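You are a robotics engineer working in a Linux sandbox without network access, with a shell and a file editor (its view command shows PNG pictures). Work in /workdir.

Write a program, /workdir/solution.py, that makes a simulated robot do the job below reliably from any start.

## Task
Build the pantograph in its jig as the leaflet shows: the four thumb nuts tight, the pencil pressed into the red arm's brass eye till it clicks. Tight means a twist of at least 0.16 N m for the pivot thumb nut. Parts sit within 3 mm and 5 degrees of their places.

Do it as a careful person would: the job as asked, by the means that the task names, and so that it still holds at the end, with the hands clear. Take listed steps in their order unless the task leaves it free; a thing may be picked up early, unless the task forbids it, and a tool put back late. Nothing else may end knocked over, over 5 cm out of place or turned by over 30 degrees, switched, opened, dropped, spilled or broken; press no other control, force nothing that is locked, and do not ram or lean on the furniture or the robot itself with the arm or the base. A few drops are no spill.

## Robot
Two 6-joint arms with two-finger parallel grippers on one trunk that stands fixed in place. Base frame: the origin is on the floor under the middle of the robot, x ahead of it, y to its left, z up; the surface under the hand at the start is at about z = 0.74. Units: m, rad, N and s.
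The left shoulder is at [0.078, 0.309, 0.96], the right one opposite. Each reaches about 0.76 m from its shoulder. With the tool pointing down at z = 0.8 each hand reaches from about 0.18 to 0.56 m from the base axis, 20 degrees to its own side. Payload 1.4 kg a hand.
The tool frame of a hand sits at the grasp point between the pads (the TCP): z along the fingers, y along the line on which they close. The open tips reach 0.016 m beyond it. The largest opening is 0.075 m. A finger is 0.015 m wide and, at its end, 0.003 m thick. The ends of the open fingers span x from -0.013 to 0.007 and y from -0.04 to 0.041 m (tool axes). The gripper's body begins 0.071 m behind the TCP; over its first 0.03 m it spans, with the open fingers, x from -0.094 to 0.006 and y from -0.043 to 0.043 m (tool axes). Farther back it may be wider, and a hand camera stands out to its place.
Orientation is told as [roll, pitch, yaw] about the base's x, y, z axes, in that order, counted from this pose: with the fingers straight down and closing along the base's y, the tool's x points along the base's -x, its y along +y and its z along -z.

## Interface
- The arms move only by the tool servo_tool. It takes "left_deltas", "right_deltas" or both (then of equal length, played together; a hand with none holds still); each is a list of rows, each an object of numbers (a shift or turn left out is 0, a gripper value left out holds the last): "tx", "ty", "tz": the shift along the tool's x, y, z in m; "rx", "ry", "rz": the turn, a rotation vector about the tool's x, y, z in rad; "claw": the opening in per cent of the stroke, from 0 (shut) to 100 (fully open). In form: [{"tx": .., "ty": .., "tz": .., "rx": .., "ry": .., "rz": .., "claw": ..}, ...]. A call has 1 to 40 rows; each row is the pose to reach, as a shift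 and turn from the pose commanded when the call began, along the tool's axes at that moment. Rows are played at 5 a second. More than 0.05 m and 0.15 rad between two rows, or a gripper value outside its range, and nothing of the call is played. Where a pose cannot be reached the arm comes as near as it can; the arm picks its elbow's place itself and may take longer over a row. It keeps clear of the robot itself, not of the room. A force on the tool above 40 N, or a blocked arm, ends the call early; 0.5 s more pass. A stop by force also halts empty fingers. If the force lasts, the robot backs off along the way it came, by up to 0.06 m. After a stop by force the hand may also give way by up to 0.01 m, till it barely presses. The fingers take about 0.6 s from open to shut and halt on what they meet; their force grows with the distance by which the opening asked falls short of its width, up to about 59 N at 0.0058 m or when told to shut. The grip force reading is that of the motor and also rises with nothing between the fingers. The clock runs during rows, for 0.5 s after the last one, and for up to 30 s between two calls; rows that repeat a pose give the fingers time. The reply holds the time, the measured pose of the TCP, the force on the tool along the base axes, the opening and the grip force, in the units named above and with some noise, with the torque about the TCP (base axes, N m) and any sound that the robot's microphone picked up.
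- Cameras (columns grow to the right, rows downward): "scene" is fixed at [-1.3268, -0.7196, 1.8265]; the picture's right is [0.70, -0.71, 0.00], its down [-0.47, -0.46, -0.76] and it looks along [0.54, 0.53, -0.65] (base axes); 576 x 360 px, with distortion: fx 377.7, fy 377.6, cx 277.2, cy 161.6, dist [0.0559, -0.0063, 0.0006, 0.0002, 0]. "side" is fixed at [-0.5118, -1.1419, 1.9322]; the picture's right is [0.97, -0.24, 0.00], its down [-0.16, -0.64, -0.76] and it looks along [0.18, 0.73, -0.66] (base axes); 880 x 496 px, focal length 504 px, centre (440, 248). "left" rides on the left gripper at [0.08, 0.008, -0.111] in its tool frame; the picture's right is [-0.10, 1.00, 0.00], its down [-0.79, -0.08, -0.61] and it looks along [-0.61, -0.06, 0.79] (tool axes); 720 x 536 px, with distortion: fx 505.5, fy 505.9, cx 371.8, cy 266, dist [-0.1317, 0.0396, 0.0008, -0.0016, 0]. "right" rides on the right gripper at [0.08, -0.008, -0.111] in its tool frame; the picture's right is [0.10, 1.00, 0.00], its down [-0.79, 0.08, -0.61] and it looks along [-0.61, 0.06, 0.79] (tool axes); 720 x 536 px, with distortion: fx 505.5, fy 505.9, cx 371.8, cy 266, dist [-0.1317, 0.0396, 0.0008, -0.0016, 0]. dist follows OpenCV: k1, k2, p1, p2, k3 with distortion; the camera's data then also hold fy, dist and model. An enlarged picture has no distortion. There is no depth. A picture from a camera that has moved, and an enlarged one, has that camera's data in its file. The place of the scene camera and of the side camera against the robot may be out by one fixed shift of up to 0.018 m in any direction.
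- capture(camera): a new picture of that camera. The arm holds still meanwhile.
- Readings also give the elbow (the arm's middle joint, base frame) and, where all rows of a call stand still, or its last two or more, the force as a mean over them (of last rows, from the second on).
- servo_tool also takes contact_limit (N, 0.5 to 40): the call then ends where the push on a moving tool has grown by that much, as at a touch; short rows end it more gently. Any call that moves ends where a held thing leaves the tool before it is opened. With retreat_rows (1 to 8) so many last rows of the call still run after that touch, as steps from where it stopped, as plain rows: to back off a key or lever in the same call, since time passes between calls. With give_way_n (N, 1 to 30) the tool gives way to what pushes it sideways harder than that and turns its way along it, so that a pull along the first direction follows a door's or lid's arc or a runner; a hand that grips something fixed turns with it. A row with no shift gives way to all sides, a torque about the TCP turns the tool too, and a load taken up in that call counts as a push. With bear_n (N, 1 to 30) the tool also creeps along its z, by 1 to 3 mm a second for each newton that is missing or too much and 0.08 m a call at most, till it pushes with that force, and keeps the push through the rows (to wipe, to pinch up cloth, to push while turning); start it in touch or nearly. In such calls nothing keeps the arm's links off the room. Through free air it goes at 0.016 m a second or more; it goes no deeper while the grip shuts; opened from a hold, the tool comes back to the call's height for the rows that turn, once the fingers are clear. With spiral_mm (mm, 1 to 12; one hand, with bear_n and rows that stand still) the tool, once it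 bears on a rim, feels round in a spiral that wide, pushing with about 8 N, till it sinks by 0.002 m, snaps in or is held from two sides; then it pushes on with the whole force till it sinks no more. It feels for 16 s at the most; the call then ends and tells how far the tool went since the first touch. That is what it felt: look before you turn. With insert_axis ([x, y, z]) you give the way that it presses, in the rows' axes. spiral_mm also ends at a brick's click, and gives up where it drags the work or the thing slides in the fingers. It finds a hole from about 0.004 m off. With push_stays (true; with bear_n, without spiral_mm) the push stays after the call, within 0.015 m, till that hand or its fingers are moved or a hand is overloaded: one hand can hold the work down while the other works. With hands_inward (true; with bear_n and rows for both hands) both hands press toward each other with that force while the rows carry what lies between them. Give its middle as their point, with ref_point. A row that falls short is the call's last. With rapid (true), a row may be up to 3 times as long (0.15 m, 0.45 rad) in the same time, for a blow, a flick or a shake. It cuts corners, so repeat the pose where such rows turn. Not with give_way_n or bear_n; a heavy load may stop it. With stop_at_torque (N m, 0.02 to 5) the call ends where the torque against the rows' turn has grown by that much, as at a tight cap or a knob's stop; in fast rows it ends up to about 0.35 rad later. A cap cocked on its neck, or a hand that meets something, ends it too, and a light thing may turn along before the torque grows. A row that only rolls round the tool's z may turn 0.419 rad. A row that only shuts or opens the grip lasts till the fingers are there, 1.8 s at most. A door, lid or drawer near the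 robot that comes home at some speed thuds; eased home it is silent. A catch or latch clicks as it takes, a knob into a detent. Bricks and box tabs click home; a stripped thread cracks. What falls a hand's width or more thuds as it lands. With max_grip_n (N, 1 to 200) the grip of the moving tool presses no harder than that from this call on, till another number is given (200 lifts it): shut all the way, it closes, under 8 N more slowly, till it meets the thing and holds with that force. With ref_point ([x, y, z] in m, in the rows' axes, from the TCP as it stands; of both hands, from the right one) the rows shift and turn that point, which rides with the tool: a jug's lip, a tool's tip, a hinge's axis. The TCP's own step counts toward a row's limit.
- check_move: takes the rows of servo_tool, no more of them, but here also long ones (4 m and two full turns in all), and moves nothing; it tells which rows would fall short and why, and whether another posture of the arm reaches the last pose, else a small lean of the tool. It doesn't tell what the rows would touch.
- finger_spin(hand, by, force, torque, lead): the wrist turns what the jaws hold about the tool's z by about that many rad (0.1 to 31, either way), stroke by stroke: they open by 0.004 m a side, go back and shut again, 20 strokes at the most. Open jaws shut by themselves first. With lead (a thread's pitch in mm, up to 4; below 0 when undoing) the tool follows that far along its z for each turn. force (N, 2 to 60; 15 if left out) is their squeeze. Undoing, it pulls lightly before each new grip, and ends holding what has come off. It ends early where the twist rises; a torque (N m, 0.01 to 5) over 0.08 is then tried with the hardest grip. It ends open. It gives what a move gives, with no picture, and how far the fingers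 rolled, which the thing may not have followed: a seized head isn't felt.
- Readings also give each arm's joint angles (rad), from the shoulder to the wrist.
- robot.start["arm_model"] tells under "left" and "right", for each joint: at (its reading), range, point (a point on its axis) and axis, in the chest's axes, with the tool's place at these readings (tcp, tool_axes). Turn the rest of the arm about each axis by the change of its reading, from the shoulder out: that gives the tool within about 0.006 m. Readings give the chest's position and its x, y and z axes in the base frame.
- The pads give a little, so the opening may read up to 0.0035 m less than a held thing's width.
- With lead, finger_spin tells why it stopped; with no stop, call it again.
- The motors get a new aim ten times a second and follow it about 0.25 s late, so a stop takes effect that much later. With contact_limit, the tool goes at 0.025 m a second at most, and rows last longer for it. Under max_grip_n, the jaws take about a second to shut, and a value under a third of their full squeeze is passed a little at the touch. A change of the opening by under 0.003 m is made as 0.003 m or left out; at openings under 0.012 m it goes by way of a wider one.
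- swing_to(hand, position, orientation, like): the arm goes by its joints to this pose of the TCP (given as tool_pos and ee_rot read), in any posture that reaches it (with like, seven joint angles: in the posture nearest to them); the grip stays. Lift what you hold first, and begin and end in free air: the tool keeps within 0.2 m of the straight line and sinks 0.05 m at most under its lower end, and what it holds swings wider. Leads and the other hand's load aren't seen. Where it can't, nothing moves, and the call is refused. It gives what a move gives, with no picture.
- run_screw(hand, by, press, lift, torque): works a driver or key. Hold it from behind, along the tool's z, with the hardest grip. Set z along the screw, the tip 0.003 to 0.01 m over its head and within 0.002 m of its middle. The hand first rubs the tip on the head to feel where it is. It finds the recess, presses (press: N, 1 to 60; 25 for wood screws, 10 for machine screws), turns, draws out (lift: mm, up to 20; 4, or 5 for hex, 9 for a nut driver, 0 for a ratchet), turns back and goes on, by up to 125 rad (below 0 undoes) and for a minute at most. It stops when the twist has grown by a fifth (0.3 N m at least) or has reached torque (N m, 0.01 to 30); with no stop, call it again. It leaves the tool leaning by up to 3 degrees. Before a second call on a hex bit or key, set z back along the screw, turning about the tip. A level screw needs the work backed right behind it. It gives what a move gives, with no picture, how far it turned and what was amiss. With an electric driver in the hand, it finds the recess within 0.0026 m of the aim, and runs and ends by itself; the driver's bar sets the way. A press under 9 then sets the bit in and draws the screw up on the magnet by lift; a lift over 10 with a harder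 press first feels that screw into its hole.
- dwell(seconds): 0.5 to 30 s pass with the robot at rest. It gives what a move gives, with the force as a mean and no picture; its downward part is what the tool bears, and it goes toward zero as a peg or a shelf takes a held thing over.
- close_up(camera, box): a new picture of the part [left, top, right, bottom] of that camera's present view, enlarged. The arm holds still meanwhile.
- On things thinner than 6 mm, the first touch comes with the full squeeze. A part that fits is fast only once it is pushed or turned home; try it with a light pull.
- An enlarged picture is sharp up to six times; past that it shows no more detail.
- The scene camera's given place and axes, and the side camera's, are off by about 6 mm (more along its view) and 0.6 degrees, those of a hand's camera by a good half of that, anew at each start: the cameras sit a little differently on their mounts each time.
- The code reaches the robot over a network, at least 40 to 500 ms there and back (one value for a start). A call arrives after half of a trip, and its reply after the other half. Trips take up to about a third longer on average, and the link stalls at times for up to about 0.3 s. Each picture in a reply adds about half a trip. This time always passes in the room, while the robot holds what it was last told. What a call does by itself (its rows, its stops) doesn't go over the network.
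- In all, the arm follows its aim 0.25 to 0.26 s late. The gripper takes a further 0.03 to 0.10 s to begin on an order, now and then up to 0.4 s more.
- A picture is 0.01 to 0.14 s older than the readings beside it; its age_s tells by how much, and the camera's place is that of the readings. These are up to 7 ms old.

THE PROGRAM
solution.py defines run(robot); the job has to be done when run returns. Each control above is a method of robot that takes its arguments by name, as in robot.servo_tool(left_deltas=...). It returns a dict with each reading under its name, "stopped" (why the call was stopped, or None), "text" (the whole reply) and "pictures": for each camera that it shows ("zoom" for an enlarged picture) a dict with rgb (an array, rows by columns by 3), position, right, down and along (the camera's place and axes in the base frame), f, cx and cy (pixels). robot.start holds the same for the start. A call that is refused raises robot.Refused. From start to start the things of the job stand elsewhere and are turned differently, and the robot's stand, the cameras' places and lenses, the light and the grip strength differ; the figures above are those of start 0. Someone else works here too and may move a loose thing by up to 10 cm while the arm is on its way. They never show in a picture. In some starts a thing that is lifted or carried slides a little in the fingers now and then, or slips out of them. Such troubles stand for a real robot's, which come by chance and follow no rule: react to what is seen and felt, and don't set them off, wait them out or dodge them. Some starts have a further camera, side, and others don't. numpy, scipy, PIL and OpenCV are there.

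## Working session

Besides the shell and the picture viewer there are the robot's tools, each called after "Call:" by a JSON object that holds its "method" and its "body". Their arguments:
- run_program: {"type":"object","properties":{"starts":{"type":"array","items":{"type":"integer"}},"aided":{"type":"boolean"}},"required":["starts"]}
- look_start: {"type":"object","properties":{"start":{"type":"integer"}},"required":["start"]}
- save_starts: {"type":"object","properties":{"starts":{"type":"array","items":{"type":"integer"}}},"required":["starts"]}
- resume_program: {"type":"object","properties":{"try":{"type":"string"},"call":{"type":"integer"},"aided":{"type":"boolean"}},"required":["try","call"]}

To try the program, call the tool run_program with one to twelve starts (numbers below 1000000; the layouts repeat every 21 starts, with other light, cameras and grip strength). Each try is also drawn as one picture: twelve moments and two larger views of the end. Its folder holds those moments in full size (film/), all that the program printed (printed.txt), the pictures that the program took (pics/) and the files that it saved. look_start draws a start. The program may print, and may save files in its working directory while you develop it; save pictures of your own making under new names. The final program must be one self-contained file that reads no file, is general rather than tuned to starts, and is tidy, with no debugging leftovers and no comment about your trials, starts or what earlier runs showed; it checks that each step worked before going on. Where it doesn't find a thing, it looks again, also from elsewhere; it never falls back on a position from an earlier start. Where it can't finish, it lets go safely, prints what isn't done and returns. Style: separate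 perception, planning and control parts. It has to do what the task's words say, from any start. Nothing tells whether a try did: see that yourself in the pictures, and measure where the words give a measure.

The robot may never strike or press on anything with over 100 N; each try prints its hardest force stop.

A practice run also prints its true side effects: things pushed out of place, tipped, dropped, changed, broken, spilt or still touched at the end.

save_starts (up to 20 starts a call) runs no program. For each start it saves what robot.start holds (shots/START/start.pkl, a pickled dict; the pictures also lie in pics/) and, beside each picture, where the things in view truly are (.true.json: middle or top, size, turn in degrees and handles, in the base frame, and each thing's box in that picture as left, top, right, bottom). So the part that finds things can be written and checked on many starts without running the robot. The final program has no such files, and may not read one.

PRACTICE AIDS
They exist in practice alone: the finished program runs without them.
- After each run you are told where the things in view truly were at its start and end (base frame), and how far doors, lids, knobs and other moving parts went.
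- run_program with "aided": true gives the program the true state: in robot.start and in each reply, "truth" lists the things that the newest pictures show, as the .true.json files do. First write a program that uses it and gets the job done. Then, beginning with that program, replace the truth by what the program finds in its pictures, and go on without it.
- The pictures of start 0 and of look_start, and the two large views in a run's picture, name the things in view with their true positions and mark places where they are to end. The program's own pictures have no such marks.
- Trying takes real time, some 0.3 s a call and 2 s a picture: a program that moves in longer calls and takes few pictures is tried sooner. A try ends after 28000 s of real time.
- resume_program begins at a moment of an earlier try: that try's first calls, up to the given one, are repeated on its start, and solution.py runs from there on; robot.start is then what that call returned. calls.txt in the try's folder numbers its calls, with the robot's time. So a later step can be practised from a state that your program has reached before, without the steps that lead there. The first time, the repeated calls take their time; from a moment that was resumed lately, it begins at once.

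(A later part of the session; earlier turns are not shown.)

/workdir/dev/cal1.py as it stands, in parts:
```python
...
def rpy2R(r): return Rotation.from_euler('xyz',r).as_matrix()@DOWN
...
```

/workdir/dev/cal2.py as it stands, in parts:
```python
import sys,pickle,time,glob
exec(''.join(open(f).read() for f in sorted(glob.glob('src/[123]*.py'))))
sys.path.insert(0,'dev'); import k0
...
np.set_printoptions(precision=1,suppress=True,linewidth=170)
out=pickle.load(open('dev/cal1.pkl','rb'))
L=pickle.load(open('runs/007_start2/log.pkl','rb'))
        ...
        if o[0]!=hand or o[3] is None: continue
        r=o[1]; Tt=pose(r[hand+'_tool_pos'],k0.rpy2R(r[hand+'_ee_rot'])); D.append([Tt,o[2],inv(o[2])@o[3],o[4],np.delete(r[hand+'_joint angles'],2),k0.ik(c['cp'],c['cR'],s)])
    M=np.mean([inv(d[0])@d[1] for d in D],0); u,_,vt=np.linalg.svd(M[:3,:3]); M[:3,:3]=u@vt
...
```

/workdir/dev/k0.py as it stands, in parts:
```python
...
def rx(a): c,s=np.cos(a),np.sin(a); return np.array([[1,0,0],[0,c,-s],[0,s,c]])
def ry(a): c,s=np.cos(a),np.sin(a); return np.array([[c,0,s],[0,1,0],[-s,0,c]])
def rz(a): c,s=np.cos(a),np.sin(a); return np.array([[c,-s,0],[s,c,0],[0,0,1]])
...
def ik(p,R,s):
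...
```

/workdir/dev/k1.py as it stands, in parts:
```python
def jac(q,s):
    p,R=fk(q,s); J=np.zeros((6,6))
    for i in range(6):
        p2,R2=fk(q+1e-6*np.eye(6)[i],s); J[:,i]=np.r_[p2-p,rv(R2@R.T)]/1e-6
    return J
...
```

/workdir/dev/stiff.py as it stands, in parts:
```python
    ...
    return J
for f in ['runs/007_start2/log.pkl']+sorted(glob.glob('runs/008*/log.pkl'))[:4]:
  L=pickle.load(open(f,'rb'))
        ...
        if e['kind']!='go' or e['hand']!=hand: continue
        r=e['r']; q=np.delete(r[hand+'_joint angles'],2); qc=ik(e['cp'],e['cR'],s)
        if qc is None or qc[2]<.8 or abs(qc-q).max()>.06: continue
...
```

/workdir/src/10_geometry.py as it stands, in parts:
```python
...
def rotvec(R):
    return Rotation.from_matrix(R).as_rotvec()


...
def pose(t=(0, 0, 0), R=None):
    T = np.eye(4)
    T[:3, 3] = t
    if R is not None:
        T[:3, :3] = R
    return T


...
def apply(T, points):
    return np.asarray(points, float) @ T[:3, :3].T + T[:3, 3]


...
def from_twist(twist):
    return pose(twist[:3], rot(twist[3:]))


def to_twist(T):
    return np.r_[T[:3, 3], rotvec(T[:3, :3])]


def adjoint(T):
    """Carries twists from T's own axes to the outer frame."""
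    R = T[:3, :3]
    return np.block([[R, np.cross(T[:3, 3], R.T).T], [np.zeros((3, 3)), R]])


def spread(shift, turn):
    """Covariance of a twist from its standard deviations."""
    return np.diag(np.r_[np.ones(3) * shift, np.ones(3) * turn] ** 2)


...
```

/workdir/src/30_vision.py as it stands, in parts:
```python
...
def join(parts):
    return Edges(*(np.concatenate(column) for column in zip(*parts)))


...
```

```bash
cd /workdir; python -c "import matplotlib; print(matplotlib.__version__)"; cat > dev/an2.py <<'E'
import sys,pickle
exec(open('dev/k0.py').read()+open('dev/k1.py').read())
np.set_printoptions(precision=1,suppress=True,linewidth=190)
for st in(2,3,7):
    L=pickle.load(open(f'runs/009_start{st}/log.pkl','rb')); qb=L[0]['Q'][0]
    print('start',st)
    for e in L:
        if e['tag'][0]=='loop':
            if st==2: print('%.1f'%e['tag'][1],(e['Q'][-1]-qb)*1e3,(e['q']-qb)*1e3,(e['Q'][-1]-e['q'])*1e3,e['r']['right_mean force'] if 'right_mean force' in e['r'] else '',e['r']['right_ft_torque'],round(e['dt'],2))
        else:
            d=e['q']-e['tag'][1]; print(e['tag'][0],d*1e3,(jac(e['q'],1)@d)*1e3,round(e['dt'],1))
E
python dev/an2.py
```

```text
start 2
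0.0 [0. 0. 0. 0. 0. 0.] [  4.9 -11.7  14.2  16.   -7.9 -10.8] [ -4.9  11.7 -14.2 -16.    7.9  10.8] [-2.57, -0.62, -0.58] [0.02, 0.02, 0.05] 1.2
0.2 [ 1.6  4.8 -3.8  3.   2.4  2.8] [  4.9 -10.9  13.7  11.7  -8.1  -9.4] [ -3.3  15.7 -17.5  -8.7  10.5  12.2]  [0.01, 0.05, 0.06] 1.2
0.4 [ 3.2  9.6 -7.6  6.   4.8  5.6] [ 5.1 -9.9 11.8 11.7 -7.1 -7.7] [ -1.9  19.5 -19.4  -5.7  11.9  13.3]  [0.03, 0.04, 0.05] 1.2
0.6 [  4.8  14.4 -11.4   9.    7.2   8.4] [ 5.1 -7.9 10.9 12.1 -7.2 -7.7] [ -0.3  22.3 -22.3  -3.1  14.4  16.1]  [0.0, 0.04, 0.03] 1.2
0.8 [  6.4  19.2 -15.2  12.    9.6  11.2] [ 5.3 -1.1  7.9 12.4 -7.  -3.6] [  1.1  20.3 -23.1  -0.4  16.6  14.8]  [0.02, -0.02, 0.04] 1.3
1.0 [  8.  24. -19.  15.  12.  14.] [ 7.1  7.6  0.5 14.4  0.6  1.2] [  0.9  16.4 -19.5   0.6  11.4  12.8]  [0.02, 0.04, 0.03] 1.1
1.2 [  9.6  28.8 -22.8  18.   14.4  16.8] [ 6.9  7.4  0.4 13.7  1.8  1.1] [  2.7  21.4 -23.2   4.3  12.6  15.7]  [0.06, -0.01, 0.04] 1.2
1.4 [ 11.2  33.6 -26.6  21.   16.8  19.6] [ 6.8  7.5  0.2 13.6  1.8  1.1] [  4.4  26.1 -26.8   7.4  15.   18.5]  [0.04, -0.01, 0.05] 1.3
1.6 [ 12.8  38.4 -30.4  24.   19.2  22.4] [10.1 17.4 -9.6 16.   8.   9.7] [  2.7  21.  -20.8   8.   11.2  12.7]  [0.06, -0.03, 0.04] 1.1
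1.8 [ 14.4  43.2 -34.2  27.   21.6  25.2] [10.3 17.4 -9.9 15.9  8.1 11.8] [  4.1  25.8 -24.3  11.1  13.5  13.4]  [0.03, -0.02, 0.04] 1.2
2.0 [ 16.  48. -38.  30.  24.  28.] [10.  20.1 -9.6 15.9 12.  11.6] [  6.   27.9 -28.4  14.1  12.   16.4]  [0.04, -0.07, 0.03] 1.3
1.8 [ 14.4  43.2 -34.2  27.   21.6  25.2] [ 10.   20.7 -10.2  15.7  12.1  11.6] [  4.4  22.5 -24.   11.3   9.5  13.6]  [0.05, -0.01, 0.08] 1.1
1.6 [ 12.8  38.4 -30.4  24.   19.2  22.4] [  9.9  21.2 -11.4  16.3  12.1  11.6] [  2.9  17.2 -19.    7.7   7.1  10.8]  [0.01, -0.01, 0.04] 1.2
1.4 [ 11.2  33.6 -26.6  21.   16.8  19.6] [ 7.9 20.2 -9.9 15.4 11.1 12.1] [  3.3  13.4 -16.7   5.6   5.7   7.5]  [0.01, 0.01, 0.02] 1.3
1.2 [  9.6  28.8 -22.8  18.   14.4  16.8] [  7.7  21.3 -12.   16.1  11.1  12. ] [  1.9   7.5 -10.8   1.9   3.3   4.8]  [0.04, 0.0, 0.02] 1.3
1.0 [  8.  24. -19.  15.  12.  14.] [ 8.1 19.9 -9.7 14.1 11.1 11.7] [-0.1  4.1 -9.3  0.9  0.9  2.3]  [0.0, 0.0, -0.03] 1.2
0.8 [  6.4  19.2 -15.2  12.    9.6  11.2] [ 8.1 19.8 -9.8 13.7 11.2 11.6] [-1.7 -0.6 -5.4 -1.7 -1.6 -0.4]  [0.03, 0.0, 0.03] 1.1
0.6 [  4.8  14.4 -11.4   9.    7.2   8.4] [ 6.1 19.6 -9.8 13.8  9.2 11.6] [-1.3 -5.2 -1.6 -4.8 -2.  -3.2]  [-0.02, -0.02, -0.01] 1.2
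0.4 [ 3.2  9.6 -7.6  6.   4.8  5.6] [  6.3  19.6 -10.1  13.8   9.1  11.8] [ -3.1 -10.    2.5  -7.8  -4.3  -6.2]  [-0.03, -0.02, -0.02] 1.2
0.2 [ 1.6  4.8 -3.8  3.   2.4  2.8] [ 5.2 19.3 -8.9 12.5  8.9 11.8] [ -3.6 -14.5   5.1  -9.5  -6.5  -9. ]  [0.0, -0.01, 0.03] 1.2
0.0 [0. 0. 0. 0. 0. 0.] [ 5.2 19.3 -8.9 12.5  8.7 10.3] [ -5.2 -19.3   8.9 -12.5  -8.7 -10.3]  [-0.03, -0.02, -0.05] 1.3
-0.2 [-1.6 -4.8  3.8 -3.  -2.4 -2.8] [ 3.5 18.5 -6.4  5.7  6.3  6.4] [ -5.1 -23.3  10.2  -8.7  -8.7  -9.2]  [-0.03, 0.04, -0.01] 1.2
-0.4 [-3.2 -9.6  7.6 -6.  -4.8 -5.6] [ 3.1 17.8 -6.3  5.   5.5  6.2] [ -6.3 -27.4  13.9 -11.  -10.3 -11.8]  [-0.05, 0.04, -0.07] 1.2
-0.6 [ -4.8 -14.4  11.4  -9.   -7.2  -8.4] [ 2.9 13.8 -4.9  3.2  4.   3.6] [ -7.7 -28.2  16.3 -12.2 -11.2 -12. ]  [-0.01, 0.03, -0.05] 1.2
-0.8 [ -6.4 -19.2  15.2 -12.   -9.6 -11.2] [ 1.6 12.  -1.8  2.9  2.8  2.9] [ -8.  -31.2  17.  -14.9 -12.4 -14.1]  [-0.03, 0.03, -0.04] 1.2
-1.0 [ -8. -24.  19. -15. -12. -14.] [ 1.3  7.4 -1.6  3.1  0.7 -0.2] [ -9.3 -31.4  20.6 -18.1 -12.7 -13.8]  [-0.09, 0.03, -0.05] 1.2
-1.2 [ -9.6 -28.8  22.8 -18.  -14.4 -16.8] [-0.2  4.6  2.5 -2.1 -3.  -3.4] [ -9.4 -33.4  20.3 -15.9 -11.4 -13.4]  [-0.04, 0.05, -0.05] 1.2
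-1.4 [-11.2 -33.6  26.6 -21.  -16.8 -19.6] [-3.6 -2.8  8.9 -4.9 -4.6 -9.2] [ -7.6 -30.8  17.7 -16.1 -12.2 -10.4]  [-0.04, 0.02, -0.04] 1.3
-1.6 [-12.8 -38.4  30.4 -24.  -19.2 -22.4] [ -5.3  -6.7  11.1  -7.   -8.5 -15. ] [ -7.5 -31.7  19.3 -17.  -10.7  -7.4]  [-0.05, 0.06, -0.06] 1.2
-1.8 [-14.4 -43.2  34.2 -27.  -21.6 -25.2] [ -5.9 -14.5  16.2  -9.2 -10.1 -13.4] [ -8.5 -28.7  18.  -17.8 -11.5 -11.8]  [-0.03, 0.04, -0.06] 1.2
-2.0 [-16. -48.  38. -30. -24. -28.] [ -7.6 -18.5  16.6 -10.8 -14.  -17.2] [ -8.4 -29.5  21.4 -19.2 -10.  -10.8]  [-0.05, 0.03, -0.02] 1.2
-1.8 [-14.4 -43.2  34.2 -27.  -21.6 -25.2] [-10.8 -18.9  16.3 -12.  -14.6 -19.7] [ -3.6 -24.3  17.9 -15.   -7.   -5.5]  [-0.06, 0.03, -0.03] 1.2
-1.6 [-12.8 -38.4  30.4 -24.  -19.2 -22.4] [-10.7 -19.2  17.  -12.2 -14.1 -19.7] [ -2.1 -19.2  13.4 -11.8  -5.1  -2.7]  [-0.02, 0.03, -0.03] 1.2
-1.4 [-11.2 -33.6  26.6 -21.  -16.8 -19.6] [-10.7 -19.8  17.5 -12.4 -14.1 -19.7] [ -0.5 -13.8   9.1  -8.6  -2.7   0.1]  [-0.04, 0.04, 0.02] 1.2
-1.2 [ -9.6 -28.8  22.8 -18.  -14.4 -16.8] [ -8.  -18.4  16.5 -10.9 -13.1 -19.4] [ -1.6 -10.4   6.3  -7.1  -1.3   2.6]  [0.02, -0.02, -0.03] 1.1
-1.0 [ -8. -24.  19. -15. -12. -14.] [ -6.7 -18.6  16.9 -11.3 -13.4 -19.7] [-1.3 -5.4  2.1 -3.7  1.4  5.7]  [-0.03, 0.03, -0.02] 1.3
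-0.8 [ -6.4 -19.2  15.2 -12.   -9.6 -11.2] [ -7.2 -18.2  15.3 -10.2 -12.5 -17.9] [ 0.8 -1.  -0.1 -1.8  2.9  6.7]  [0.0, 0.0, 0.07] 1.2
-0.6 [ -4.8 -14.4  11.4  -9.   -7.2  -8.4] [ -6.4 -18.1  15.2 -10.2 -12.3 -17.6] [ 1.6  3.7 -3.8  1.2  5.1  9.2]  [0.01, -0.01, 0.02] 1.2
-0.4 [-3.2 -9.6  7.6 -6.  -4.8 -5.6] [ -5.4 -18.2  14.7 -10.2 -11.6 -17. ] [ 2.2  8.6 -7.1  4.2  6.8 11.4]  [0.07, -0.01, 0.05] 1.3
-0.2 [-1.6 -4.8  3.8 -3.  -2.4 -2.8] [ -4.6 -16.8  12.4  -8.5 -10.5 -15.6] [ 3.  12.  -8.6  5.5  8.1 12.8]  [0.02, 0.03, 0.03] 1.2
-0.0 [0. 0. 0. 0. 0. 0.] [ -4.4 -16.8  12.4  -8.5 -10.6 -15.5] [  4.4  16.8 -12.4   8.5  10.6  15.5]  [0.04, -0.01, 0.04] 1.2
d1 [-1.4  4.   4.8 -7.4  9.  -6. ] [ 0.7 -2.2 -2.7 -9.7 -1.2  3.4] 3.6
d1 [-1.5 16.5 -7.5  7.5 -6.  -6. ] [-0.6  0.  -3.9  0.4 17.3  5.3] 3.6
d1 [  1.6  18.6 -15.1  12.3  -3.    6.7] [-0.   1.4 -2.8 -0.6 16.2 -4.7] 3.6
d1 [ 4.6  2.4 13.2 -9.8  8.2 -0.9] [-1.8 -0.2 -4.  -9.5  3.5  4.5] 3.7
d1 [ 2.7 12.4 -3.3  4.8  7.   4.5] [-0.9 -0.3 -3.3 -9.6 11.9 -2.7] 3.6
d2 [-1.4  2.6  5.2 -5.5 -1.3 -1.7] [-0.2 -0.5 -2.2  0.4  2.5  0.4] 4.4
d2 [ 2.   8.7 -2.7  3.2  3.  -0.3] [-0.5  0.1 -2.3 -5.2  8.1  1.8] 4.4
d2 [ 1.3  0.   7.4 -2.5  2.   2.2] [-1.6 -0.2 -1.8 -2.8  4.3 -1.2] 4.4
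d2 [ 1.6  0.3  8.6 -3.9  2.9  1.3] [-1.6 -0.3 -2.2 -4.   4.1 -0. ] 4.5
d2 [ 1.2  0.3  6.6 -1.3  2.2 -0.4] [-1.6 -0.3 -1.7 -3.5  4.8  1.2] 4.4
d3 [ 1.3  6.3 -1.   2.8  2.1 -0.5] [-0.8 -0.1 -2.  -4.2  7.3  1.5] 8.4
d3 [ 1.5  8.1 -4.5  2.5  0.8 -0.4] [ 0.1  0.4 -1.8 -2.5  5.6  1.7] 8.4
d3 [ 1.7  4.2  3.  -0.8 -0.6 -1.9] [-1.1  0.3 -2.2 -1.6  6.3  3.6] 8.4
d3 [ 3.4  6.1  3.9 -0.5  2.6  2.6] [-1.6  0.5 -3.1 -4.5  8.6  0.4] 8.4
d3 [ 1.5  5.3  1.6  0.2  2.3 -0.5] [-0.9 -0.1 -2.3 -4.1  6.2  1.7] 8.5
start 3
d1 [-2.3 -1.5  4.2 -8.   6.5 -3.5] [ 1.3 -1.8 -0.6 -5.3 -7.   0.3] 3.6
d1 [-1.3 18.5 -6.8 11.6 -1.7 -3.9] [-1.8 -0.9 -4.7 -5.2 22.7  2.7] 3.6
d1 [ 1.  20.5 -7.1  8.  -3.5  5.9] [-1.4  0.9 -5.4 -1.7 21.6 -4.3] 3.6
d1 [ 8.   3.6 -3.1 -5.3  8.3 -2.1] [ 1.5  2.  -0.6 -6.9 -7.   9.1] 3.6
d1 [ 6.1 12.3  1.3  5.9  6.5  9.8] [-2.9  0.8 -4.3 -9.9 17.5 -4.4] 3.6
d2 [ 0.7  1.4  7.6 -3.9  1.2  3.9] [-1.4 -0.1 -2.4 -1.9  4.6 -3.4] 4.5
d2 [ 1.3  2.7 -0.5  3.2  0.5  3.8] [-0.9  0.3 -0.8 -1.2  5.2 -2.5] 4.4
d2 [-2.9  4.7  5.4  0.9 -1.4 -0.4] [-1.9 -1.4 -2.9 -1.4 11.  -2.4] 4.4
d2 [1.9 5.3 0.8 0.1 3.7 2.5] [-0.6  0.1 -2.1 -4.9  5.1 -1.1] 4.4
d2 [-0.   1.3  6.7  1.4 -0.6  3. ] [-2.4 -0.4 -2.1 -1.2  9.3 -2.9] 4.4
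d3 [ 0.7 -3.2  7.8 -1.9  1.4 -1.4] [-1.7 -0.5 -0.8 -2.2  2.3  1.9] 8.4
d3 [-1.5  5.2  0.4  1.2  0.8 -1.4] [-0.6 -0.9 -1.9 -2.8  6.3 -0.2] 8.4
d3 [-0.3 10.5  2.2  1.6 -0.7  0.2] [-1.7 -0.5 -4.2 -3.4 14.  -0.4] 8.4
d3 [-0.1  4.4  2.2 -0.8 -1.5 -3.1] [-0.7 -0.1 -2.1 -0.7  5.9  3.2] 8.4
d3 [-0.1  3.6 -5.1  2.7 -1.  -1.4] [ 0.6  0.2 -0.   0.5  1.3  1.4] 8.4
start 7
d1 [-0.3 -3.9  5.  -6.3  8.4 -4. ] [ 0.7 -1.6  0.1 -7.2 -7.3  2.5] 3.5
d1 [-0.5 19.6 -0.9  2.8 -5.  -4.5] [-1.8 -0.  -6.6 -1.7 22.   4.6] 3.5
d1 [ 1.4 21.1 -4.   4.4 -5.1  6.6] [-1.7  1.2 -6.4 -0.1 22.2 -4.5] 3.5
d1 [ 3.4  4.2 -0.3 -5.9  8.4 -3. ] [ 1.3  0.1 -1.5 -7.9 -4.3  5.3] 3.5
d1 [ 5.6 17.3 -3.7  8.5  9.1  8. ] [ -2.2   0.3  -4.8 -13.3  19.3  -3.4] 3.5
d2 [-3.   4.8  3.  -0.1 -3.1 -1.4] [-1.  -1.  -2.4  0.9  8.1 -1.2] 4.3
d2 [1.3 2.7 4.5 0.3 4.3 1.8] [-1.5 -0.6 -2.  -5.7  6.2 -1.2] 4.4
d2 [-1.   4.8  6.4 -2.5  1.6  0.1] [-1.4 -1.  -3.2 -3.7  8.1 -1.3] 4.3
d2 [-0.1  9.3  4.9 -0.3  4.3  0.5] [-1.7 -1.2 -4.5 -7.8 12.3 -1.2] 4.4
d2 [-0.3 -2.2  6.  -1.8  1.3 -0.2] [-1.1 -0.6 -0.7 -1.8  1.6 -0.3] 4.3
d3 [ 0.2  7.   2.6  0.9  0.8 -0.5] [-1.4 -0.5 -3.1 -3.6  9.9  0.6] 8.4
d3 [2.7 7.6 0.9 5.4 1.8 1.2] [-2.3  0.2 -2.8 -5.5 12.8  1.3] 8.3
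d3 [-0.2  6.1  2.8  0.5  0.4  0.7] [-1.2 -0.5 -2.8 -2.9  8.8 -1. ] 8.3
d3 [ 0.6  3.3 -1.3  2.4  2.1 -0.7] [-0.3 -0.2 -0.8 -3.2  3.8  0.9] 8.3
d3 [ 1.3  0.1  5.2 -1.6  0.7  0.3] [-1.2  0.1 -1.3 -1.6  3.4  0.9] 8.4Traceback (most recent call last):
  File "<string>", line 1, in <module>
    import matplotlib; print(matplotlib.__version__)
    ^^^^^^^^^^^^^^^^^
ModuleNotFoundError: No module named 'matplotlib'
```

```bash
cd /workdir; cat > dev/cal3.py <<'E'
import sys,pickle,time,glob
exec(''.join(open(f).read() for f in sorted(glob.glob('src/[123]*.py'))))
sys.path.insert(0,'dev'); import k0
np.set_printoptions(precision=1,suppress=True,linewidth=170)
out=pickle.load(open('dev/cal1.pkl','rb'))
L=pickle.load(open('runs/007_start2/log.pkl','rb'))
cmd=[];last=None
for e in L:
    if e['kind']=='go': last=e
    else: cmd.append(last)
def chain(q,s,e=np.zeros((6,6))):
    T=pose((.06,-.3*s,.96)); F=[]
    for i,(R,t) in enumerate([(rz(s*q[0]),(.02,0,0)),(ry(q[1]),(0,0,.264)),(ry(q[2]),(-.06,0,.245)),(ry(q[3]),(0,0,.074)),(rx(s*(q[4]-np.pi/2)),(0,0,0)),(rz(s*q[5]),(.044,0,.1663))]):
        T=T@from_twist(e[i])@pose(R=R); F.append(T); T=T@pose(t)
    return T,F
def grav(q,s):
    T,F=chain(q,s); C=[(1.4,1,(0,0,.13)),(1.0,2,(-.05,0,.12)),(.45,3,(0,0,.05)),(.4,4,(0,0,.0)),(.8,5,(.0,0,.07))]
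    tau=np.zeros(6); ax=[Z*s,Y,Y,Y,X*s,Z*s]
    for m,k,c in C:
        P=apply(F[k],c)
        for j in range(k+1): tau[j]+=np.cross(P-F[j][:3,3],[0,0,-9.81*m])@(F[j][:3,:3]@ax[j])
    return tau
for hand,s in(('left',-1),('right',1)):
    D=[]
    for o,c in zip(out,cmd):
        if o[0]!=hand or o[3] is None: continue
        r=o[1]; Tt=pose(r[hand+'_tool_pos'],k0.rpy2R(r[hand+'_ee_rot'])); D.append([Tt,o[2],inv(o[2])@o[3],o[4],np.delete(r[hand+'_joint angles'],2),k0.ik(c['cp'],c['cR'],s)])
    M=np.mean([inv(d[0])@d[1] for d in D],0); u,_,vt=np.linalg.svd(M[:3,:3]); M[:3,:3]=u@vt
    for d in D:
        d[0]=d[1]@inv(M); q=k0.ik(d[0][:3,3],d[0][:3,:3],s); d.append(q); d.append(grav(q,s))
    for use in([0,1],[0,1,2],[0,1,2,3],[0,1,2,4],[0,1,2,3,4],[0,1,2,5],[0,1,2,3,4,5]):
        def res(x,show=False):
            J=pose((.383+x[0],.13+x[1],.758+x[3]),rz(x[2])); P=x[4:].reshape(-1,6)*np.isin(np.arange(10),use+([6,7,8,9] if 5 in use else []))[:,None]; r=[];E=[]
            for Tt,Tc,CJ,I,qr,qc,q,tau in D:
                e=np.zeros((6,6)); e[[0,1,2,3,4]]=P[5:10]*[.2,.2,.2,1,1,1]*.3
                qq=q+P[0]+P[2]*tau*.3+P[3]*np.tanh(tau/.05)*.3+P[4]*np.tanh((qc-qr)/.005)*.3
                cam=chain(qq,s,e)[0]@M@from_twist(P[1]*[.1,.1,.1,.2,.2,.2])
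                ct=J@inv(CJ); d=to_twist(inv(ct@inv(M))@cam@inv(M)); E.append(d)
                C=adjoint(inv(ct@inv(M))@J); C=C@np.linalg.inv(I+np.eye(6))@C.T+spread(.0003,.001)
                r.append(np.linalg.solve(np.linalg.cholesky(C),d))
            if show: return np.array(E)
            return np.r_[np.concatenate(r),x[4:]/.03,x[3]/.001]
        x=np.zeros(64)
        for it in range(3):
            r0=res(x); J=np.stack([(res(x+1e-6*d)-r0)/1e-6 for d in np.eye(64)],1); dx=np.zeros(64); w=np.ones(len(r0))
            for k in range(8):
                dx=np.linalg.lstsq(J*w[:,None],-r0*w,rcond=None)[0]; rr=r0+J@dx; w[:6*len(D)]=np.repeat(1/np.sqrt(1+(rr[:6*len(D)].reshape(-1,6)**2).mean(1)/9),6)
            x+=dx
        E=res(x,True)
        print(hand,use,'cost',round((res(x)**2).sum(),1),'med',np.median(abs(E),0)*1480,'jig',x[:4]*1000)
        P=x[4:].reshape(-1,6)*1000
        if len(use) in(5,6): print(np.array([P[0],P[1]*[.1,.1,.1,.2,.2,.2],P[2]*.3,P[3]*.3,P[4]*.3]))
        if len(use)==6: print(P[5:]*[.2,.2,.2,1,1,1]*.3)
        if len(use)==5: print(np.c_[E*1000,[d[-1] for d in D]])
E
python dev/cal3.py
```

```text
left [0, 1] cost 848.0 med [0.5 1.3 0.4 2.9 3.  4. ] jig [ 8.8 -9.6 -6.9  2.2]
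left [0, 1, 2] cost 662.9 med [0.5 1.1 0.4 1.6 1.9 4. ] jig [ 6.8 -8.9 -5.   3.1]
left [0, 1, 2, 3] cost 641.7 med [0.6 1.  0.4 1.5 1.8 4. ] jig [ 6.7 -8.9 -5.2  2.9]
left [0, 1, 2, 4] cost 136.2 med [0.2 0.4 0.3 1.6 1.  1. ] jig [ 8.6 -9.5 -7.4  2.2]
left [0, 1, 2, 3, 4] cost 130.7 med [0.2 0.4 0.3 1.4 0.9 1. ] jig [ 8.6 -9.5 -7.6  2.1]
[[  0.   -8.2  -2.8 -10.9 -35.2  97.1]
 [ -0.5  -0.9   1.8  -2.    3.2  -2.1]
 [ -0.    1.    0.5   6.1   8.   -0. ]
 [  0.   -0.7  -0.2   7.5  -0.1  -0. ]
 [ -3.7  -1.    0.1   0.4  -2.   -1.4]]
[[ 0.4  0.2 -0.1 -1.3  0.9 -0.6  0.   6.2  5.8  0.7  0.  -0. ]
 [-0.2  0.1 -0.3  0.1  0.6 -1.   0.   7.3  5.8  0.6  0.  -0. ]
 [ 0.2  0.6 -0.6  1.8 -0.9  0.7  0.   9.6  5.6  0.2  0.  -0. ]
 [-0.2 -0.1 -0.3  0.1  0.7 -1.3  0.   7.4  5.3  0.7  0.  -0. ]
 [-0.  -0.1  0.3 -1.8 -0.6  0.9  0.   9.1  5.3  0.  -0.1  0. ]
 [ 0.1  0.5 -0.2  1.4 -1.4 -0.9  0.  12.6  5.7  0.5 -0.  -0. ]
 [-0.3  0.1  0.   0.7 -0.4 -0.2  0.  12.   5.6  0.3 -0.1  0. ]
 [ 0.6  0.1  0.5 -0.9 -0.1 -0.1  0.  12.1  5.5  0.2  0.1  0. ]
 [ 0.2 -0.6  0.2  0.9  0.1  2.6  0.   8.1  5.5  0.3  0.1 -0. ]
 [ 0.   0.3  0.6 -1.5  1.1 -1.1  0.  10.5  5.7  0.6 -0.1  0. ]
 [ 0.   0.3  0.1  1.2 -0.2  1.1  0.  10.2  5.4  0.1  0.1  0. ]
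 [ 0.4  0.4 -0.  -0.  -0.9  0.1  0.   9.   5.6  0.2 -0.  -0. ]
 [ 0.1  0.3 -0.   0.   1.6  0.6  0.   9.6  5.4  0.1  0.   0. ]
 [-0.2 -0.   0.1  0.4 -0.2  0.9  0.   8.8  5.5  0.5  0.   0. ]
 [-0.1  0.4 -1.2  1.8 -0.6 -0.2  0.   9.   5.6  0.3 -0.  -0. ]
 [-0.4  0.   0.4 -1.7 -0.3 -0.4  0.  10.4  5.7  0.4 -0.  -0. ]
 [-0.1  0.2 -0.2  0.4  0.3  0.7  0.  10.1  5.3  0.1 -0.1  0. ]
 [ 0.3 -0.4  0.  -0.4 -0.3 -1.1  0.   8.6  5.8  0.7  0.   0. ]
 [ 0.1 -0.3 -0.1  0.1 -0.4  0.6  0.   7.4  5.4  0.4 -0.1 -0. ]
 [-0.  -0.2  0.3 -3.  -1.2  0.4  0.   8.1  5.3  0.3  0.  -0. ]
 [-0.5 -0.4 -0.   1.2  1.2 -0.7  0.  13.4  5.7  0.5 -0.   0. ]
 [-0.4 -0.7  0.1  0.8  1.4 -0.1  0.  13.4  5.7  0.5 -0.  -0. ]
 [ 0.1 -0.1 -0.   1.9  0.6 -0.3  0.  13.4  5.7  0.5 -0.  -0. ]]
left [0, 1, 2, 5] cost 528.8 med [0.2 0.7 0.4 1.4 2.  4.1] jig [ 3.6 -7.4 -6.6  0.3]
left [0, 1, 2, 3, 4, 5] cost 63.2 med [0.2 0.4 0.1 0.5 0.5 0.6] jig [  8.  -10.1  -8.7   0.2]
[[  0.    2.6   0.3  -8.5 -35.6  98.2]
 [ -0.4  -0.3   1.4  -2.    2.6  -2.7]
 [  0.    0.7   0.1   4.6   5.3   0. ]
 [ -0.    0.2   0.    5.3   0.8   0. ]
 [ -3.7  -1.   -0.2  -0.2  -2.2  -1.4]]
[[ 0.   0.  -0.7  1.4 -9.3 -0. ]
 [ 0.7 -0.1 -0.7 -0.5  0.2  0.1]
 [ 0.  -0.1 -0.7  0.8  0.  -0.5]
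 [ 0.2 -0.1 -0.4  0.5 -0.8  0.4]
 [ 0.4 -0.1  0.   3.2 -1.5 -0.1]]
right [0, 1] cost 1823.8 med [1.4 1.9 0.8 1.8 1.7 4.9] jig [41.8  2.7 10.1  0.9]
right [0, 1, 2] cost 1713.7 med [1.3 1.7 1.1 2.6 2.  5. ] jig [41.4  2.3  9.4  2.2]
right [0, 1, 2, 3] cost 1706.3 med [1.3 1.7 1.1 2.4 1.9 5. ] jig [41.5  2.3  9.4  2.2]
right [0, 1, 2, 4] cost 1312.7 med [1.3 1.1 0.9 1.8 1.9 1.1] jig [41.6  3.  10.1  1.8]
right [0, 1, 2, 3, 4] cost 1310.3 med [1.3 1.  0.9 1.9 1.9 1.1] jig [41.6  3.  10.1  1.8]
[[  0.   17.4  -4.1 -75.9  -5.4 -57.5]
 [  1.7  -0.7   3.3  -0.7   2.2  -2.3]
 [  0.    0.3  -6.6   0.5 -14.6  -0. ]
 [  0.    1.6  -0.4  -6.8   0.3  -0. ]
 [ -4.   -0.7   0.3   0.3  -1.8  -1.3]]
[[ 0.3  0.2  0.3  1.5  1.  -0.4  0.   9.   5.7  0.8  0.1 -0. ]
 [-0.3 -0.6 -1.   1.3 -1.4 -0.3  0.  11.2  6.   0.7  0.  -0. ]
 [ 0.9 -0.5  0.8  1.   2.4  0.6  0.  13.4  5.8  0.5  0.  -0. ]
 [-0.2  0.8 -0.2 -0.9 -0.4  2.   0.   9.4  5.8  0.6  0.  -0. ]
 [ 1.6  2.5 -0.6 -2.   1.3 -2.1  0.   9.4  5.7  0.5 -0.   0. ]
 [ 1.7  0.  -1.1 -0.3  0.1 -0.3  0.  12.6  5.6  0.4 -0.1  0. ]
 [ 0.6 -0.3  0.6 -1.4 -1.   1.5  0.  11.2  6.   0.8  0.  -0. ]
 [ 0.3  1.2 -0.4 -0.9 -4.   0.1  0.  12.7  5.8  0.5 -0.   0. ]
 [ 1.2 -0.3 -0.8 -1.3 -1.2  1.   0.  12.9  5.8  0.6 -0.  -0. ]
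 [ 0.9  1.3  0.5 -1.3  0.9 -0.3  0.  11.1  5.6  0.4 -0.1  0. ]
 [ 0.4  0.4 -0.  -0.2 -0.9  1.6  0.  11.6  6.   0.6 -0.  -0. ]
 [-0.3  1.8 -0.6  0.6  3.2 -1.3  0.   8.6  5.6  0.6 -0.1  0. ]
 [-0.9 -0.5  0.4 -3.9  1.4 -0.2  0.  10.4  5.8  0.7 -0.  -0. ]
 [ 0.6 -0.  -1.  -1.5  0.6 -0.5  0.  10.9  5.8  0.5 -0.   0. ]
 [-0.2 -0.7 -0.  -0.2  1.3  0.8  0.  10.1  5.9  0.8 -0.  -0. ]
 [ 0.6 -1.  -0.1  4.4 -2.3 -0.7  0.  11.4  6.   0.7 -0.1  0. ]
 [ 0.5  1.3 -0.9 -4.9 -1.2 -1.3  0.  12.4  5.8  0.4  0.   0. ]
 [ 0.8 -3.1 -0.1  0.  -2.5  0.4  0.  13.1  6.1  0.7  0.1  0. ]
 [ 2.2 -0.2 -0.2 -1.2 -0.8  1.3  0.  13.1  5.9  0.5 -0.  -0. ]
 [-1.4 -1.4  0.7  2.8  0.5 -1.7  0.  13.4  5.8  0.5 -0.  -0. ]
 [-3.1 -1.8  0.9  2.1  1.8 -1.1  0.  13.4  5.7  0.5 -0.  -0. ]
 [-3.8 -1.8  0.6  1.7  2.8 -1.   0.  13.4  5.7  0.5 -0.   0. ]
 [-3.4 -0.7  0.7  1.1  1.7 -1.6  0.  13.4  5.7  0.5 -0.   0. ]
 [-3.  -0.6  1.2 -2.2  0.5  0.3  0.  13.4  5.7  0.5 -0.   0. ]
 [-3.  -1.   1.3 -2.   1.4  0.4  0.  13.4  5.7  0.5 -0.  -0. ]]
right [0, 1, 2, 5] cost 1008.7 med [1.4 1.1 0.5 2.7 1.5 4. ] jig [39.2 -9.4 13.6 -0.3]
right [0, 1, 2, 3, 4, 5] cost 609.2 med [1.2 0.6 0.5 1.  1.9 1.2] jig [44.  -9.1 10.  -0.5]
[[ -0.   24.4  -3.  -61.1 -14.1 -58.6]
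 [  1.8  -1.3   4.    0.2   1.9  -2.6]
 [  0.   -0.1  -6.4  -2.4  -0.9   0. ]
 [  0.    2.2  -0.3  -5.5   2.1   0. ]
 [ -3.6  -0.6   0.6   0.4  -2.3  -1.2]]
[[ -0.    0.    1.5   5.4  -6.5  -0. ]
 [ -1.6  -3.4   1.5 -11.6   2.2   1.7]
 [  0.4  -3.4  -1.7  -6.4  -0.3   1. ]
 [  1.5  -3.4  -2.7  -2.9  -5.5  -2.3]
 [  2.   -3.4   2.5  -1.3  -9.2  17.9]]
```

```bash
cd /workdir; cat > dev/v1.py <<'E'
import sys; sys.path.insert(0,'dev')
from cal1 import *
out=pickle.load(open('dev/cal1.pkl','rb'))
L=[e for e in pickle.load(open('runs/007_start2/log.pkl','rb')) if e['kind']=='pic']
ims=[]
for i,(o,e) in enumerate(zip(out,L)):
    if o[3] is None: continue
    print(i,o[0],o[3][:3,3]*1000,np.degrees(rotvec(o[3][:3,:3])),round(o[5],2),o[6],np.delete(o[1][o[0]+'_joint angles'],2)*57.3, np.sqrt(np.diag(np.linalg.inv(o[4])))*1e3)
E
python dev/v1.py
```

```text
0 left [382.8 141.9 751.1] [ 4.3 -0.5 -5. ] 1.0 182 [  6.7   2.5 120.6  31.1  88.5 -28.4] [0.1 0.1 0.2 0.4 0.7 0.6]
1 left [392.3 138.9 756.6] [ 3.6 -1.3 -5.2] 1.0 178 [ 16.6   9.9 110.7  37.3  85.1   0.7] [0.1 0.1 0.1 0.4 0.7 0.6]
2 left [398.  139.2 760.5] [ 2.5 -1.4 -6.2] 1.0 162 [ 22.6  27.9  81.4  62.4  85.  -46. ] [0.1 0.1 0.2 0.8 1.  0.6]
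3 left [394.4 135.  759.5] [ 3.9 -1.7 -4.8] 1.0 156 [ 22.9  13.9 121.9  18.5  89.4  31.5] [0.1 0.1 0.1 0.4 0.5 0.5]
4 left [381.4 139.8 757.8] [ 2.5  0.3 -6.1] 1.0 181 [13.4 25.4 88.4 64.4 95.4 23.7] [0.1 0.1 0.1 0.7 0.7 0.4]
5 left [409.1 146.1 765.8] [ 3.1 -1.7 -5.6] 1.0 113 [ 31.4  53.1  38.4  71.3  92.3 -62.8] [0.1 0.1 0.3 1.3 1.  0.8]
6 left [404.1 140.8 766.2] [ 2.9 -1.3 -5.4] 1.0 88 [31.4 47.8 68.1 52.1 95.9  3.9] [0.1 0.2 0.2 0.9 1.  1.1]
8 left [385.  150.8 753.7] [ 2.5 -1.1 -5.8] 1.0 149 [  4.5  50.   49.2  74.6  80.8 -39. ] [0.1 0.1 0.1 0.4 0.9 0.5]
9 left [393.7 134.6 757.9] [ 2.5 -1.8 -5.7] 1.0 206 [ 15.8  17.1 102.1  49.1  77.6   3. ] [0.1 0.1 0.1 0.4 0.6 0.4]
10 left [389.8 147.7 756.7] [ 4.3 -0.5 -4.8] 1.0 121 [ 15.4  33.7  90.5  34.1  96.  -32.9] [0.1 0.1 0.2 0.5 1.1 0.5]
11 left [396.  134.8 760.3] [ 1.7 -1.4 -6.2] 1.0 175 [ 21.1  33.7  79.6  63.8  81.4 -19.4] [0.1 0.1 0.1 0.6 0.6 0.4]
12 left [390.1 141.2 759. ] [ 2.8 -0.8 -5.6] 1.0 159 [17.3 23.9 88.6 58.9 91.  54.3] [0.1 0.1 0.2 0.8 0.8 0.6]
13 left [387.9 140.9 758.6] [ 2.3 -0.4 -6. ] 1.0 202 [ 15.1  28.7  81.5  66.1  88.6 -18.6] [0.  0.1 0.1 0.5 0.8 0.4]
14 left [393.3 138.9 758.7] [ 3.5 -1.3 -5.5] 0.99 135 [ 19.9  22.6 104.   34.7  89.  -19.3] [0.1 0.1 0.1 0.5 0.6 0.6]
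15 left [406.  134.3 765.9] [ 2.7 -1.5 -6. ] 1.0 139 [ 36.2  22.9  84.   62.6  91.3 -25.5] [0.1 0.2 0.4 1.  1.5 0.9]
16 left [387.3 147.1 756.4] [ 3.3 -0.5 -5.4] 0.98 99 [11.9 33.5 79.4 54.1 91.5 61.1] [0.2 0.2 0.3 1.2 1.4 0.9]
17 left [397.  133.5 764.1] [ 2.4 -0.6 -6.4] 0.99 158 [30.7 33.7 85.5 57.9 96.1  6. ] [0.1 0.1 0.2 0.6 0.8 0.4]
18 left [394.9 144.5 756.5] [ 3.8 -1.7 -4.7] 1.0 127 [ 15.9  18.8 102.7  33.8  84.6 -17.4] [0.1 0.1 0.2 0.6 0.7 0.8]
19 left [390.9 134.8 759.8] [ 3.6 -0.7 -5.7] 0.99 161 [ 24.9  13.4 114.7  36.7  97.4 -32. ] [0.1 0.1 0.2 0.5 0.8 0.5]
21 left [380.4 138.  754.3] [ 2.9 -0.4 -5.5] 1.0 174 [  5.   18.7 105.8  45.9  87.4  17.1] [0.1 0.1 0.1 0.7 0.7 0.4]
24 left [411.7 141.6 767.9] [ 3.  -1.8 -5.5] 1.0 62 [35.8 64.  28.5 71.1 93.   6.8] [0.1 0.2 0.4 1.3 1.2 1. ]
25 left [412.5 142.9 768. ] [ 2.9 -1.8 -5.4] 0.98 61 [35.6 63.9 28.6 71.  92.9  6.7] [0.1 0.2 0.4 1.3 1.2 1.1]
26 left [411.9 144.8 767. ] [ 2.7 -1.9 -5.3] 0.98 62 [33.6 62.9 31.3 68.7 91.2  5. ] [0.1 0.2 0.4 1.3 1.3 1.2]
28 right [392.4 114.5 745.7] [-1.9  6.5 -2.6] 0.98 171 [ 28.7  22.6 107.9  20.2  82.2  27.2] [0.2 0.1 0.2 0.5 0.9 0.8]
29 right [390.7 106.5 752.2] [-3.   5.5 -2.4] 1.0 219 [ 40.6  37.   72.2  45.4  86.1 -44.7] [0.1 0.1 0.2 0.6 0.7 0.4]
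30 right [395.  111.9 758.9] [-3.2  5.5 -3. ] 0.99 140 [40.6 61.3 40.7 60.9 87.3 67.1] [0.1 0.1 0.2 0.4 0.9 0.5]
31 right [392.3 110.6 747.7] [-2.2  5.8 -2.9] 0.99 147 [32.9 24.5 96.9 38.1 86.8 67. ] [0.1 0.1 0.3 0.7 1.1 0.7]
33 right [394.   97.5 744.2] [-3.4  4.6 -2.8] 0.98 299 [47.7 24.9 92.6 45.5 95.1 36.8] [0.1 0.1 0.1 0.4 0.4 0.4]
35 right [394.5  97.3 756.4] [-3.8  4.  -2.6] 0.98 190 [51.1 53.2 39.5 72.  96.7 -1.2] [0.1 0.2 0.2 0.6 0.8 0.6]
36 right [390.4 108.9 750.1] [-2.5  5.8 -2.8] 0.99 154 [39.4 36.7 81.6 33.  85.9 63.4] [0.1 0.1 0.2 0.4 1.  0.7]
37 right [395.5 103.4 757.1] [-3.6  4.5 -2.5] 0.99 135 [ 49.2  52.8  46.3  63.9  92.6 -67.2] [0.1 0.1 0.3 1.2 1.1 0.6]
38 right [394.3 102.5 757.8] [-3.2  4.8 -3. ] 1.0 189 [45.9 55.  38.8 66.4 92.4 -7.9] [0.1 0.2 0.2 0.6 0.8 0.6]
40 right [399.5 100.2 749.9] [-3.6  4.  -2.7] 0.97 205 [50.5 39.  80.9 45.  99.5 26.6] [0.1 0.1 0.1 0.5 0.5 0.5]
41 right [391.8 104.7 750.9] [-3.1  5.2 -2.9] 1.0 146 [44.  40.6 71.8 44.6 91.4 52.4] [0.2 0.1 0.2 0.4 0.8 0.7]
42 right [397.9 100.  741.9] [-3.3  4.4 -2.5] 0.99 240 [ 47.5  20.  106.5  31.9 100.8   5. ] [0.1 0.1 0.1 0.4 0.5 0.5]
43 right [399.  110.  749.7] [-2.7  5.6 -2.8] 1.0 229 [ 38.6  32.7  91.1  32.2  91.9 -70.9] [0.1 0.1 0.1 0.5 0.7 0.3]
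44 right [393.7 101.5 751.4] [-3.4  4.8 -2.7] 0.99 182 [ 44.2  36.3  68.6  57.9  94.6 -42.8] [0.1 0.1 0.2 0.6 1.  0.5]
45 right [397.3 108.7 749.2] [-2.5  5.3 -2.7] 0.99 169 [ 39.4  28.6  93.   30.   94.9 -60.6] [0.1 0.1 0.2 0.7 1.  0.5]
46 right [392.7 107.9 751.4] [-2.5  5.2 -2.9] 1.0 159 [38.9 38.1 73.4 42.  96.1 22.2] [0.1 0.2 0.2 0.5 0.9 0.7]
47 right [392.8 102.5 755.8] [-3.7  5.  -2.5] 1.0 166 [ 46.5  50.2  52.5  61.8  87.2 -15.9] [0.1 0.2 0.2 0.6 0.9 0.7]
48 right [392.2 114.8 760. ] [-2.2  6.1 -2.8] 0.99 128 [33.1 54.6 48.9 50.7 84.1 23. ] [0.2 0.3 0.3 0.8 1.3 1.1]
49 right [396.3 114.2 760.6] [-2.7  5.3 -2.6] 1.0 186 [ 37.   56.5  45.4  58.6  91.8 -42.1] [0.1 0.1 0.1 0.7 0.7 0.4]
50 right [399.  115.3 761.7] [-2.5  5.3 -3. ] 0.99 147 [34.7 61.7 31.  67.7 91.9  4.8] [0.1 0.1 0.2 0.5 1.  0.5]
51 right [398.8 117.5 762. ] [-2.7  5.3 -2.7] 0.99 144 [35.2 62.9 29.7 69.2 92.2  5.9] [0.1 0.1 0.2 0.4 1.  0.6]
52 right [399.5 117.3 762.3] [-2.8  5.2 -2.7] 1.0 151 [35.9 63.3 28.6 70.2 92.8  6.6] [0.1 0.1 0.2 0.4 1.  0.6]
53 right [400.7 116.  761.9] [-2.7  5.2 -2.9] 0.99 152 [35.7 62.7 30.2 69.5 92.8  6.6] [0.1 0.1 0.2 0.4 1.  0.6]
54 right [401.  117.4 762.7] [-2.3  5.5 -2.9] 0.99 152 [33.7 61.7 33.6 67.9 91.4  5.1] [0.1 0.1 0.2 0.4 0.9 0.6]
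55 right [401.4 117.9 763.5] [-2.3  5.5 -2.9] 0.99 157 [32.9 62.  32.8 68.1 90.6  4.4] [0.1 0.1 0.2 0.4 0.9 0.5]
```

```bash
cd /workdir; python - <<'E'
s=open('dev/cal3.py').read()
s=s.replace("for use in([0,1],[0,1,2],[0,1,2,3],[0,1,2,4],[0,1,2,3,4],[0,1,2,5],[0,1,2,3,4,5]):","for use in([0,1,2,4],[0,1,2,4,5],[0,1,2,3,4,5]):")
s=s.replace("[.1,.1,.1,.2,.2,.2]","[1,1,1,1,1,1]").replace("[.2,.2,.2,1,1,1]*.3","[1,1,1,1,1,1]").replace("x[3]/.001","x[3]/.03")
s=s.replace("if len(use) in(5,6)","if 1").replace("if len(use)==6","if 5 in use").replace("if len(use)==5: print","if len(use)==6 and s>0: print")
open('dev/cal4.py','w').write(s)
E
python dev/cal4.py
```

```text
left [0, 1, 2, 4] cost 121.6 med [0.3 0.4 0.3 1.7 1.1 0.9] jig [ 8.2 -9.4 -7.3  3.9]
[[  0.  -12.1  -0.7  -0.9 -34.9  50.9]
 [ -6.3  -0.    1.4  -1.9  31.5 -39.1]
 [ -0.    1.1  -0.1   6.4   5.7  -0. ]
 [ -0.   -0.   -0.   -0.   -0.   -0. ]
 [ -3.7  -0.9   0.2   0.2  -2.   -1.5]]
left [0, 1, 2, 4, 5] cost 57.6 med [0.3 0.3 0.1 0.5 0.8 0.6] jig [  7.9 -10.5  -9.5   0.7]
[[  0.    0.2   0.2  -0.2 -19.5  52.2]
 [ -6.4   0.    1.6  -2.   31.7 -40.4]
 [ -0.    0.8  -0.4   5.3  11.7  -0. ]
 [ -0.    0.   -0.   -0.   -0.   -0. ]
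 [ -3.7  -1.   -0.2  -0.3  -2.4  -1.5]]
[[ 0.   0.  -0.7  1.4 -9.6 -0. ]
 [ 1.8 -0.2 -0.7 -0.6  0.2  0. ]
 [ 0.2 -0.2 -0.9  1.3  0.2 -0.7]
 [ 1.5 -0.2 -0.5  0.7 -0.2  0.5]
 [ 0.6 -0.2 -0.3 19.5 -0.2  1.5]]
left [0, 1, 2, 3, 4, 5] cost 54.4 med [0.2 0.4 0.1 0.4 0.7 0.6] jig [  8.1 -10.3  -9.1   0.7]
[[  0.   -0.2  -0.4  -0.9 -19.4  51.5]
 [ -6.3  -0.2   1.9  -1.9  31.4 -39.8]
 [  0.    0.7  -0.5   4.7   5.4   0. ]
 [ -0.   -0.   -0.    5.2   0.9   0. ]
 [ -3.7  -1.   -0.2  -0.2  -2.2  -1.4]]
[[ 0.   0.  -0.7  1.1 -9.8 -0. ]
 [ 1.8 -0.1 -0.7 -0.6 -0.2  0. ]
 [ 0.7 -0.1 -0.9  1.  -0.4 -0.6]
 [ 2.2 -0.1 -0.4  0.6 -0.9  0.5]
 [ 0.6 -0.1 -0.7 19.4 -0.9  0.3]]
right [0, 1, 2, 4] cost 1244.5 med [1.2 0.9 0.9 2.  1.8 1.2] jig [40.4  1.9  9.9  6.7]
[[  0.   10.6   1.1 -74.8  -5.3 -30.4]
 [ -1.7   0.6   1.4  -0.7  18.8 -23.6]
 [ -0.    0.6  -8.1   1.  -13.2   0. ]
 [ -0.   -0.   -0.    0.    0.    0. ]
 [ -3.9  -0.7   0.2   0.1  -1.7  -1.3]]
right [0, 1, 2, 4, 5] cost 546.7 med [1.1 0.7 0.5 1.1 1.7 1.4] jig [ 48.8 -15.3  -0.   -4. ]
[[ -0.   -6.1  -8.7 -12.2  -6.1 -33.6]
 [ -1.8   0.3   1.8   0.3  20.3 -26.5]
 [  0.    0.1  -5.7   2.8  13.9   0. ]
 [  0.   -0.    0.    0.    0.    0. ]
 [ -3.7  -0.6   0.7   0.4  -2.5  -1.2]]
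[[ -0.   -0.    4.    5.   -4.5  -0. ]
 [ -3.1  -5.1   4.  -17.3  -6.1   0.1]
 [  9.6  -5.1  -2.9  -3.1  -8.7   2.7]
 [ 14.6  -5.1  -0.3  -1.5 -12.2   1.5]
 [  2.9  -5.2  12.2  -6.1 -12.5  26.6]]
right [0, 1, 2, 3, 4, 5] cost 541.1 med [1.1 0.7 0.5 1.1 1.7 1.4] jig [ 48.9 -14.8   0.7  -4. ]
[[ -0.   -5.7  -8.2 -11.8  -6.2 -33.7]
 [ -1.8  -0.6   3.    0.4  20.3 -26.6]
 [ -0.    0.1  -5.7   3.    0.7   0. ]
 [ -0.   -0.5  -0.7  -1.1   1.9   0. ]
 [ -3.6  -0.6   0.7   0.4  -2.4  -1.2]]
[[  0.    0.    4.    5.8  -5.6  -0. ]
 [ -2.8  -5.    4.  -16.8  -5.7   0.1]
 [  9.7  -5.1  -2.9  -3.6  -8.2   2.7]
 [ 14.8  -5.1  -0.3  -2.1 -11.8   0.7]
 [  2.9  -5.1  10.9  -6.2 -12.   27.3]]
[[ 1.  -0.2 -1.1  0.5  1.  -0.   0.   9.   5.7  0.8  0.1 -0. ]
 [-0.8 -0.5 -0.5  2.8 -1.6 -1.4  0.  11.2  6.   0.7  0.  -0. ]
 [ 1.  -1.2  0.2  0.7  0.3  1.5  0.  13.4  5.8  0.5  0.  -0. ]
 [-0.  -0.8 -0.8 -0.8 -2.4  2.7  0.   9.4  5.8  0.6  0.  -0. ]
 [ 0.1  1.3  0.2 -0.4  0.  -1.5  0.   9.4  5.7  0.5 -0.   0. ]
 [ 0.8 -0.1 -0.2  0.8 -0.5 -0.4  0.  12.6  5.6  0.4 -0.1  0. ]
 [ 0.1  0.2  0.6 -1.6 -0.3  1.2  0.  11.2  6.   0.8  0.  -0. ]
 [ 0.5  0.6  0.2  1.3 -3.  -0.3  0.  12.7  5.8  0.5 -0.   0. ]
 [ 0.4 -0.2 -0.2  0.1 -1.9  0.9  0.  12.9  5.8  0.6 -0.  -0. ]
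 [-0.4 -0.3  0.6 -0.9  0.7  0.5  0.  11.1  5.6  0.4 -0.1  0. ]
 [-0.3  0.8  0.3 -0.6 -0.9  1.4  0.  11.6  6.   0.6 -0.  -0. ]
 [-1.3  0.   0.5 -0.1  4.6 -1.6  0.   8.6  5.6  0.6 -0.1  0. ]
 [ 0.1 -0.4 -0.1 -2.5  1.7  0.1  0.  10.4  5.8  0.7 -0.  -0. ]
 [ 0.8  0.5 -0.3  0.2  0.8 -0.6  0.  10.9  5.8  0.5 -0.   0. ]
 [-0.2 -0.9  0.4 -1.4 -1.1  0.2  0.  10.1  5.9  0.8 -0.  -0. ]
 [ 0.9 -0.1  0.   2.  -0.7 -1.   0.  11.4  6.   0.7 -0.1  0. ]
 [ 0.8  0.5 -0.8  0.6 -1.2 -1.4  0.  12.4  5.8  0.4  0.   0. ]
 [ 2.3 -2.1 -0.6 -0.3 -2.5  0.6  0.  13.1  6.1  0.7  0.1  0. ]
 [ 2.3  1.8 -1.1 -0.7 -2.5  1.4  0.  13.1  5.9  0.5 -0.  -0. ]
 [ 0.3 -0.   0.1  2.2  0.4 -0.8  0.  13.4  5.8  0.5 -0.  -0. ]
 [-1.3  0.   0.3  0.3  1.7 -0.7  0.  13.4  5.7  0.5 -0.  -0. ]
 [-1.8 -0.1  0.  -0.   2.8 -0.5  0.  13.4  5.7  0.5 -0.   0. ]
 [-1.6  0.5 -0.   0.3  1.1 -0.7  0.  13.4  5.7  0.5 -0.   0. ]
 [-0.7  0.4  0.2 -1.7 -0.7  1.5  0.  13.4  5.7  0.5 -0.   0. ]
 [-0.5  0.1  0.4 -1.3  0.7  1.5  0.  13.4  5.7  0.5 -0.  -0. ]]
```

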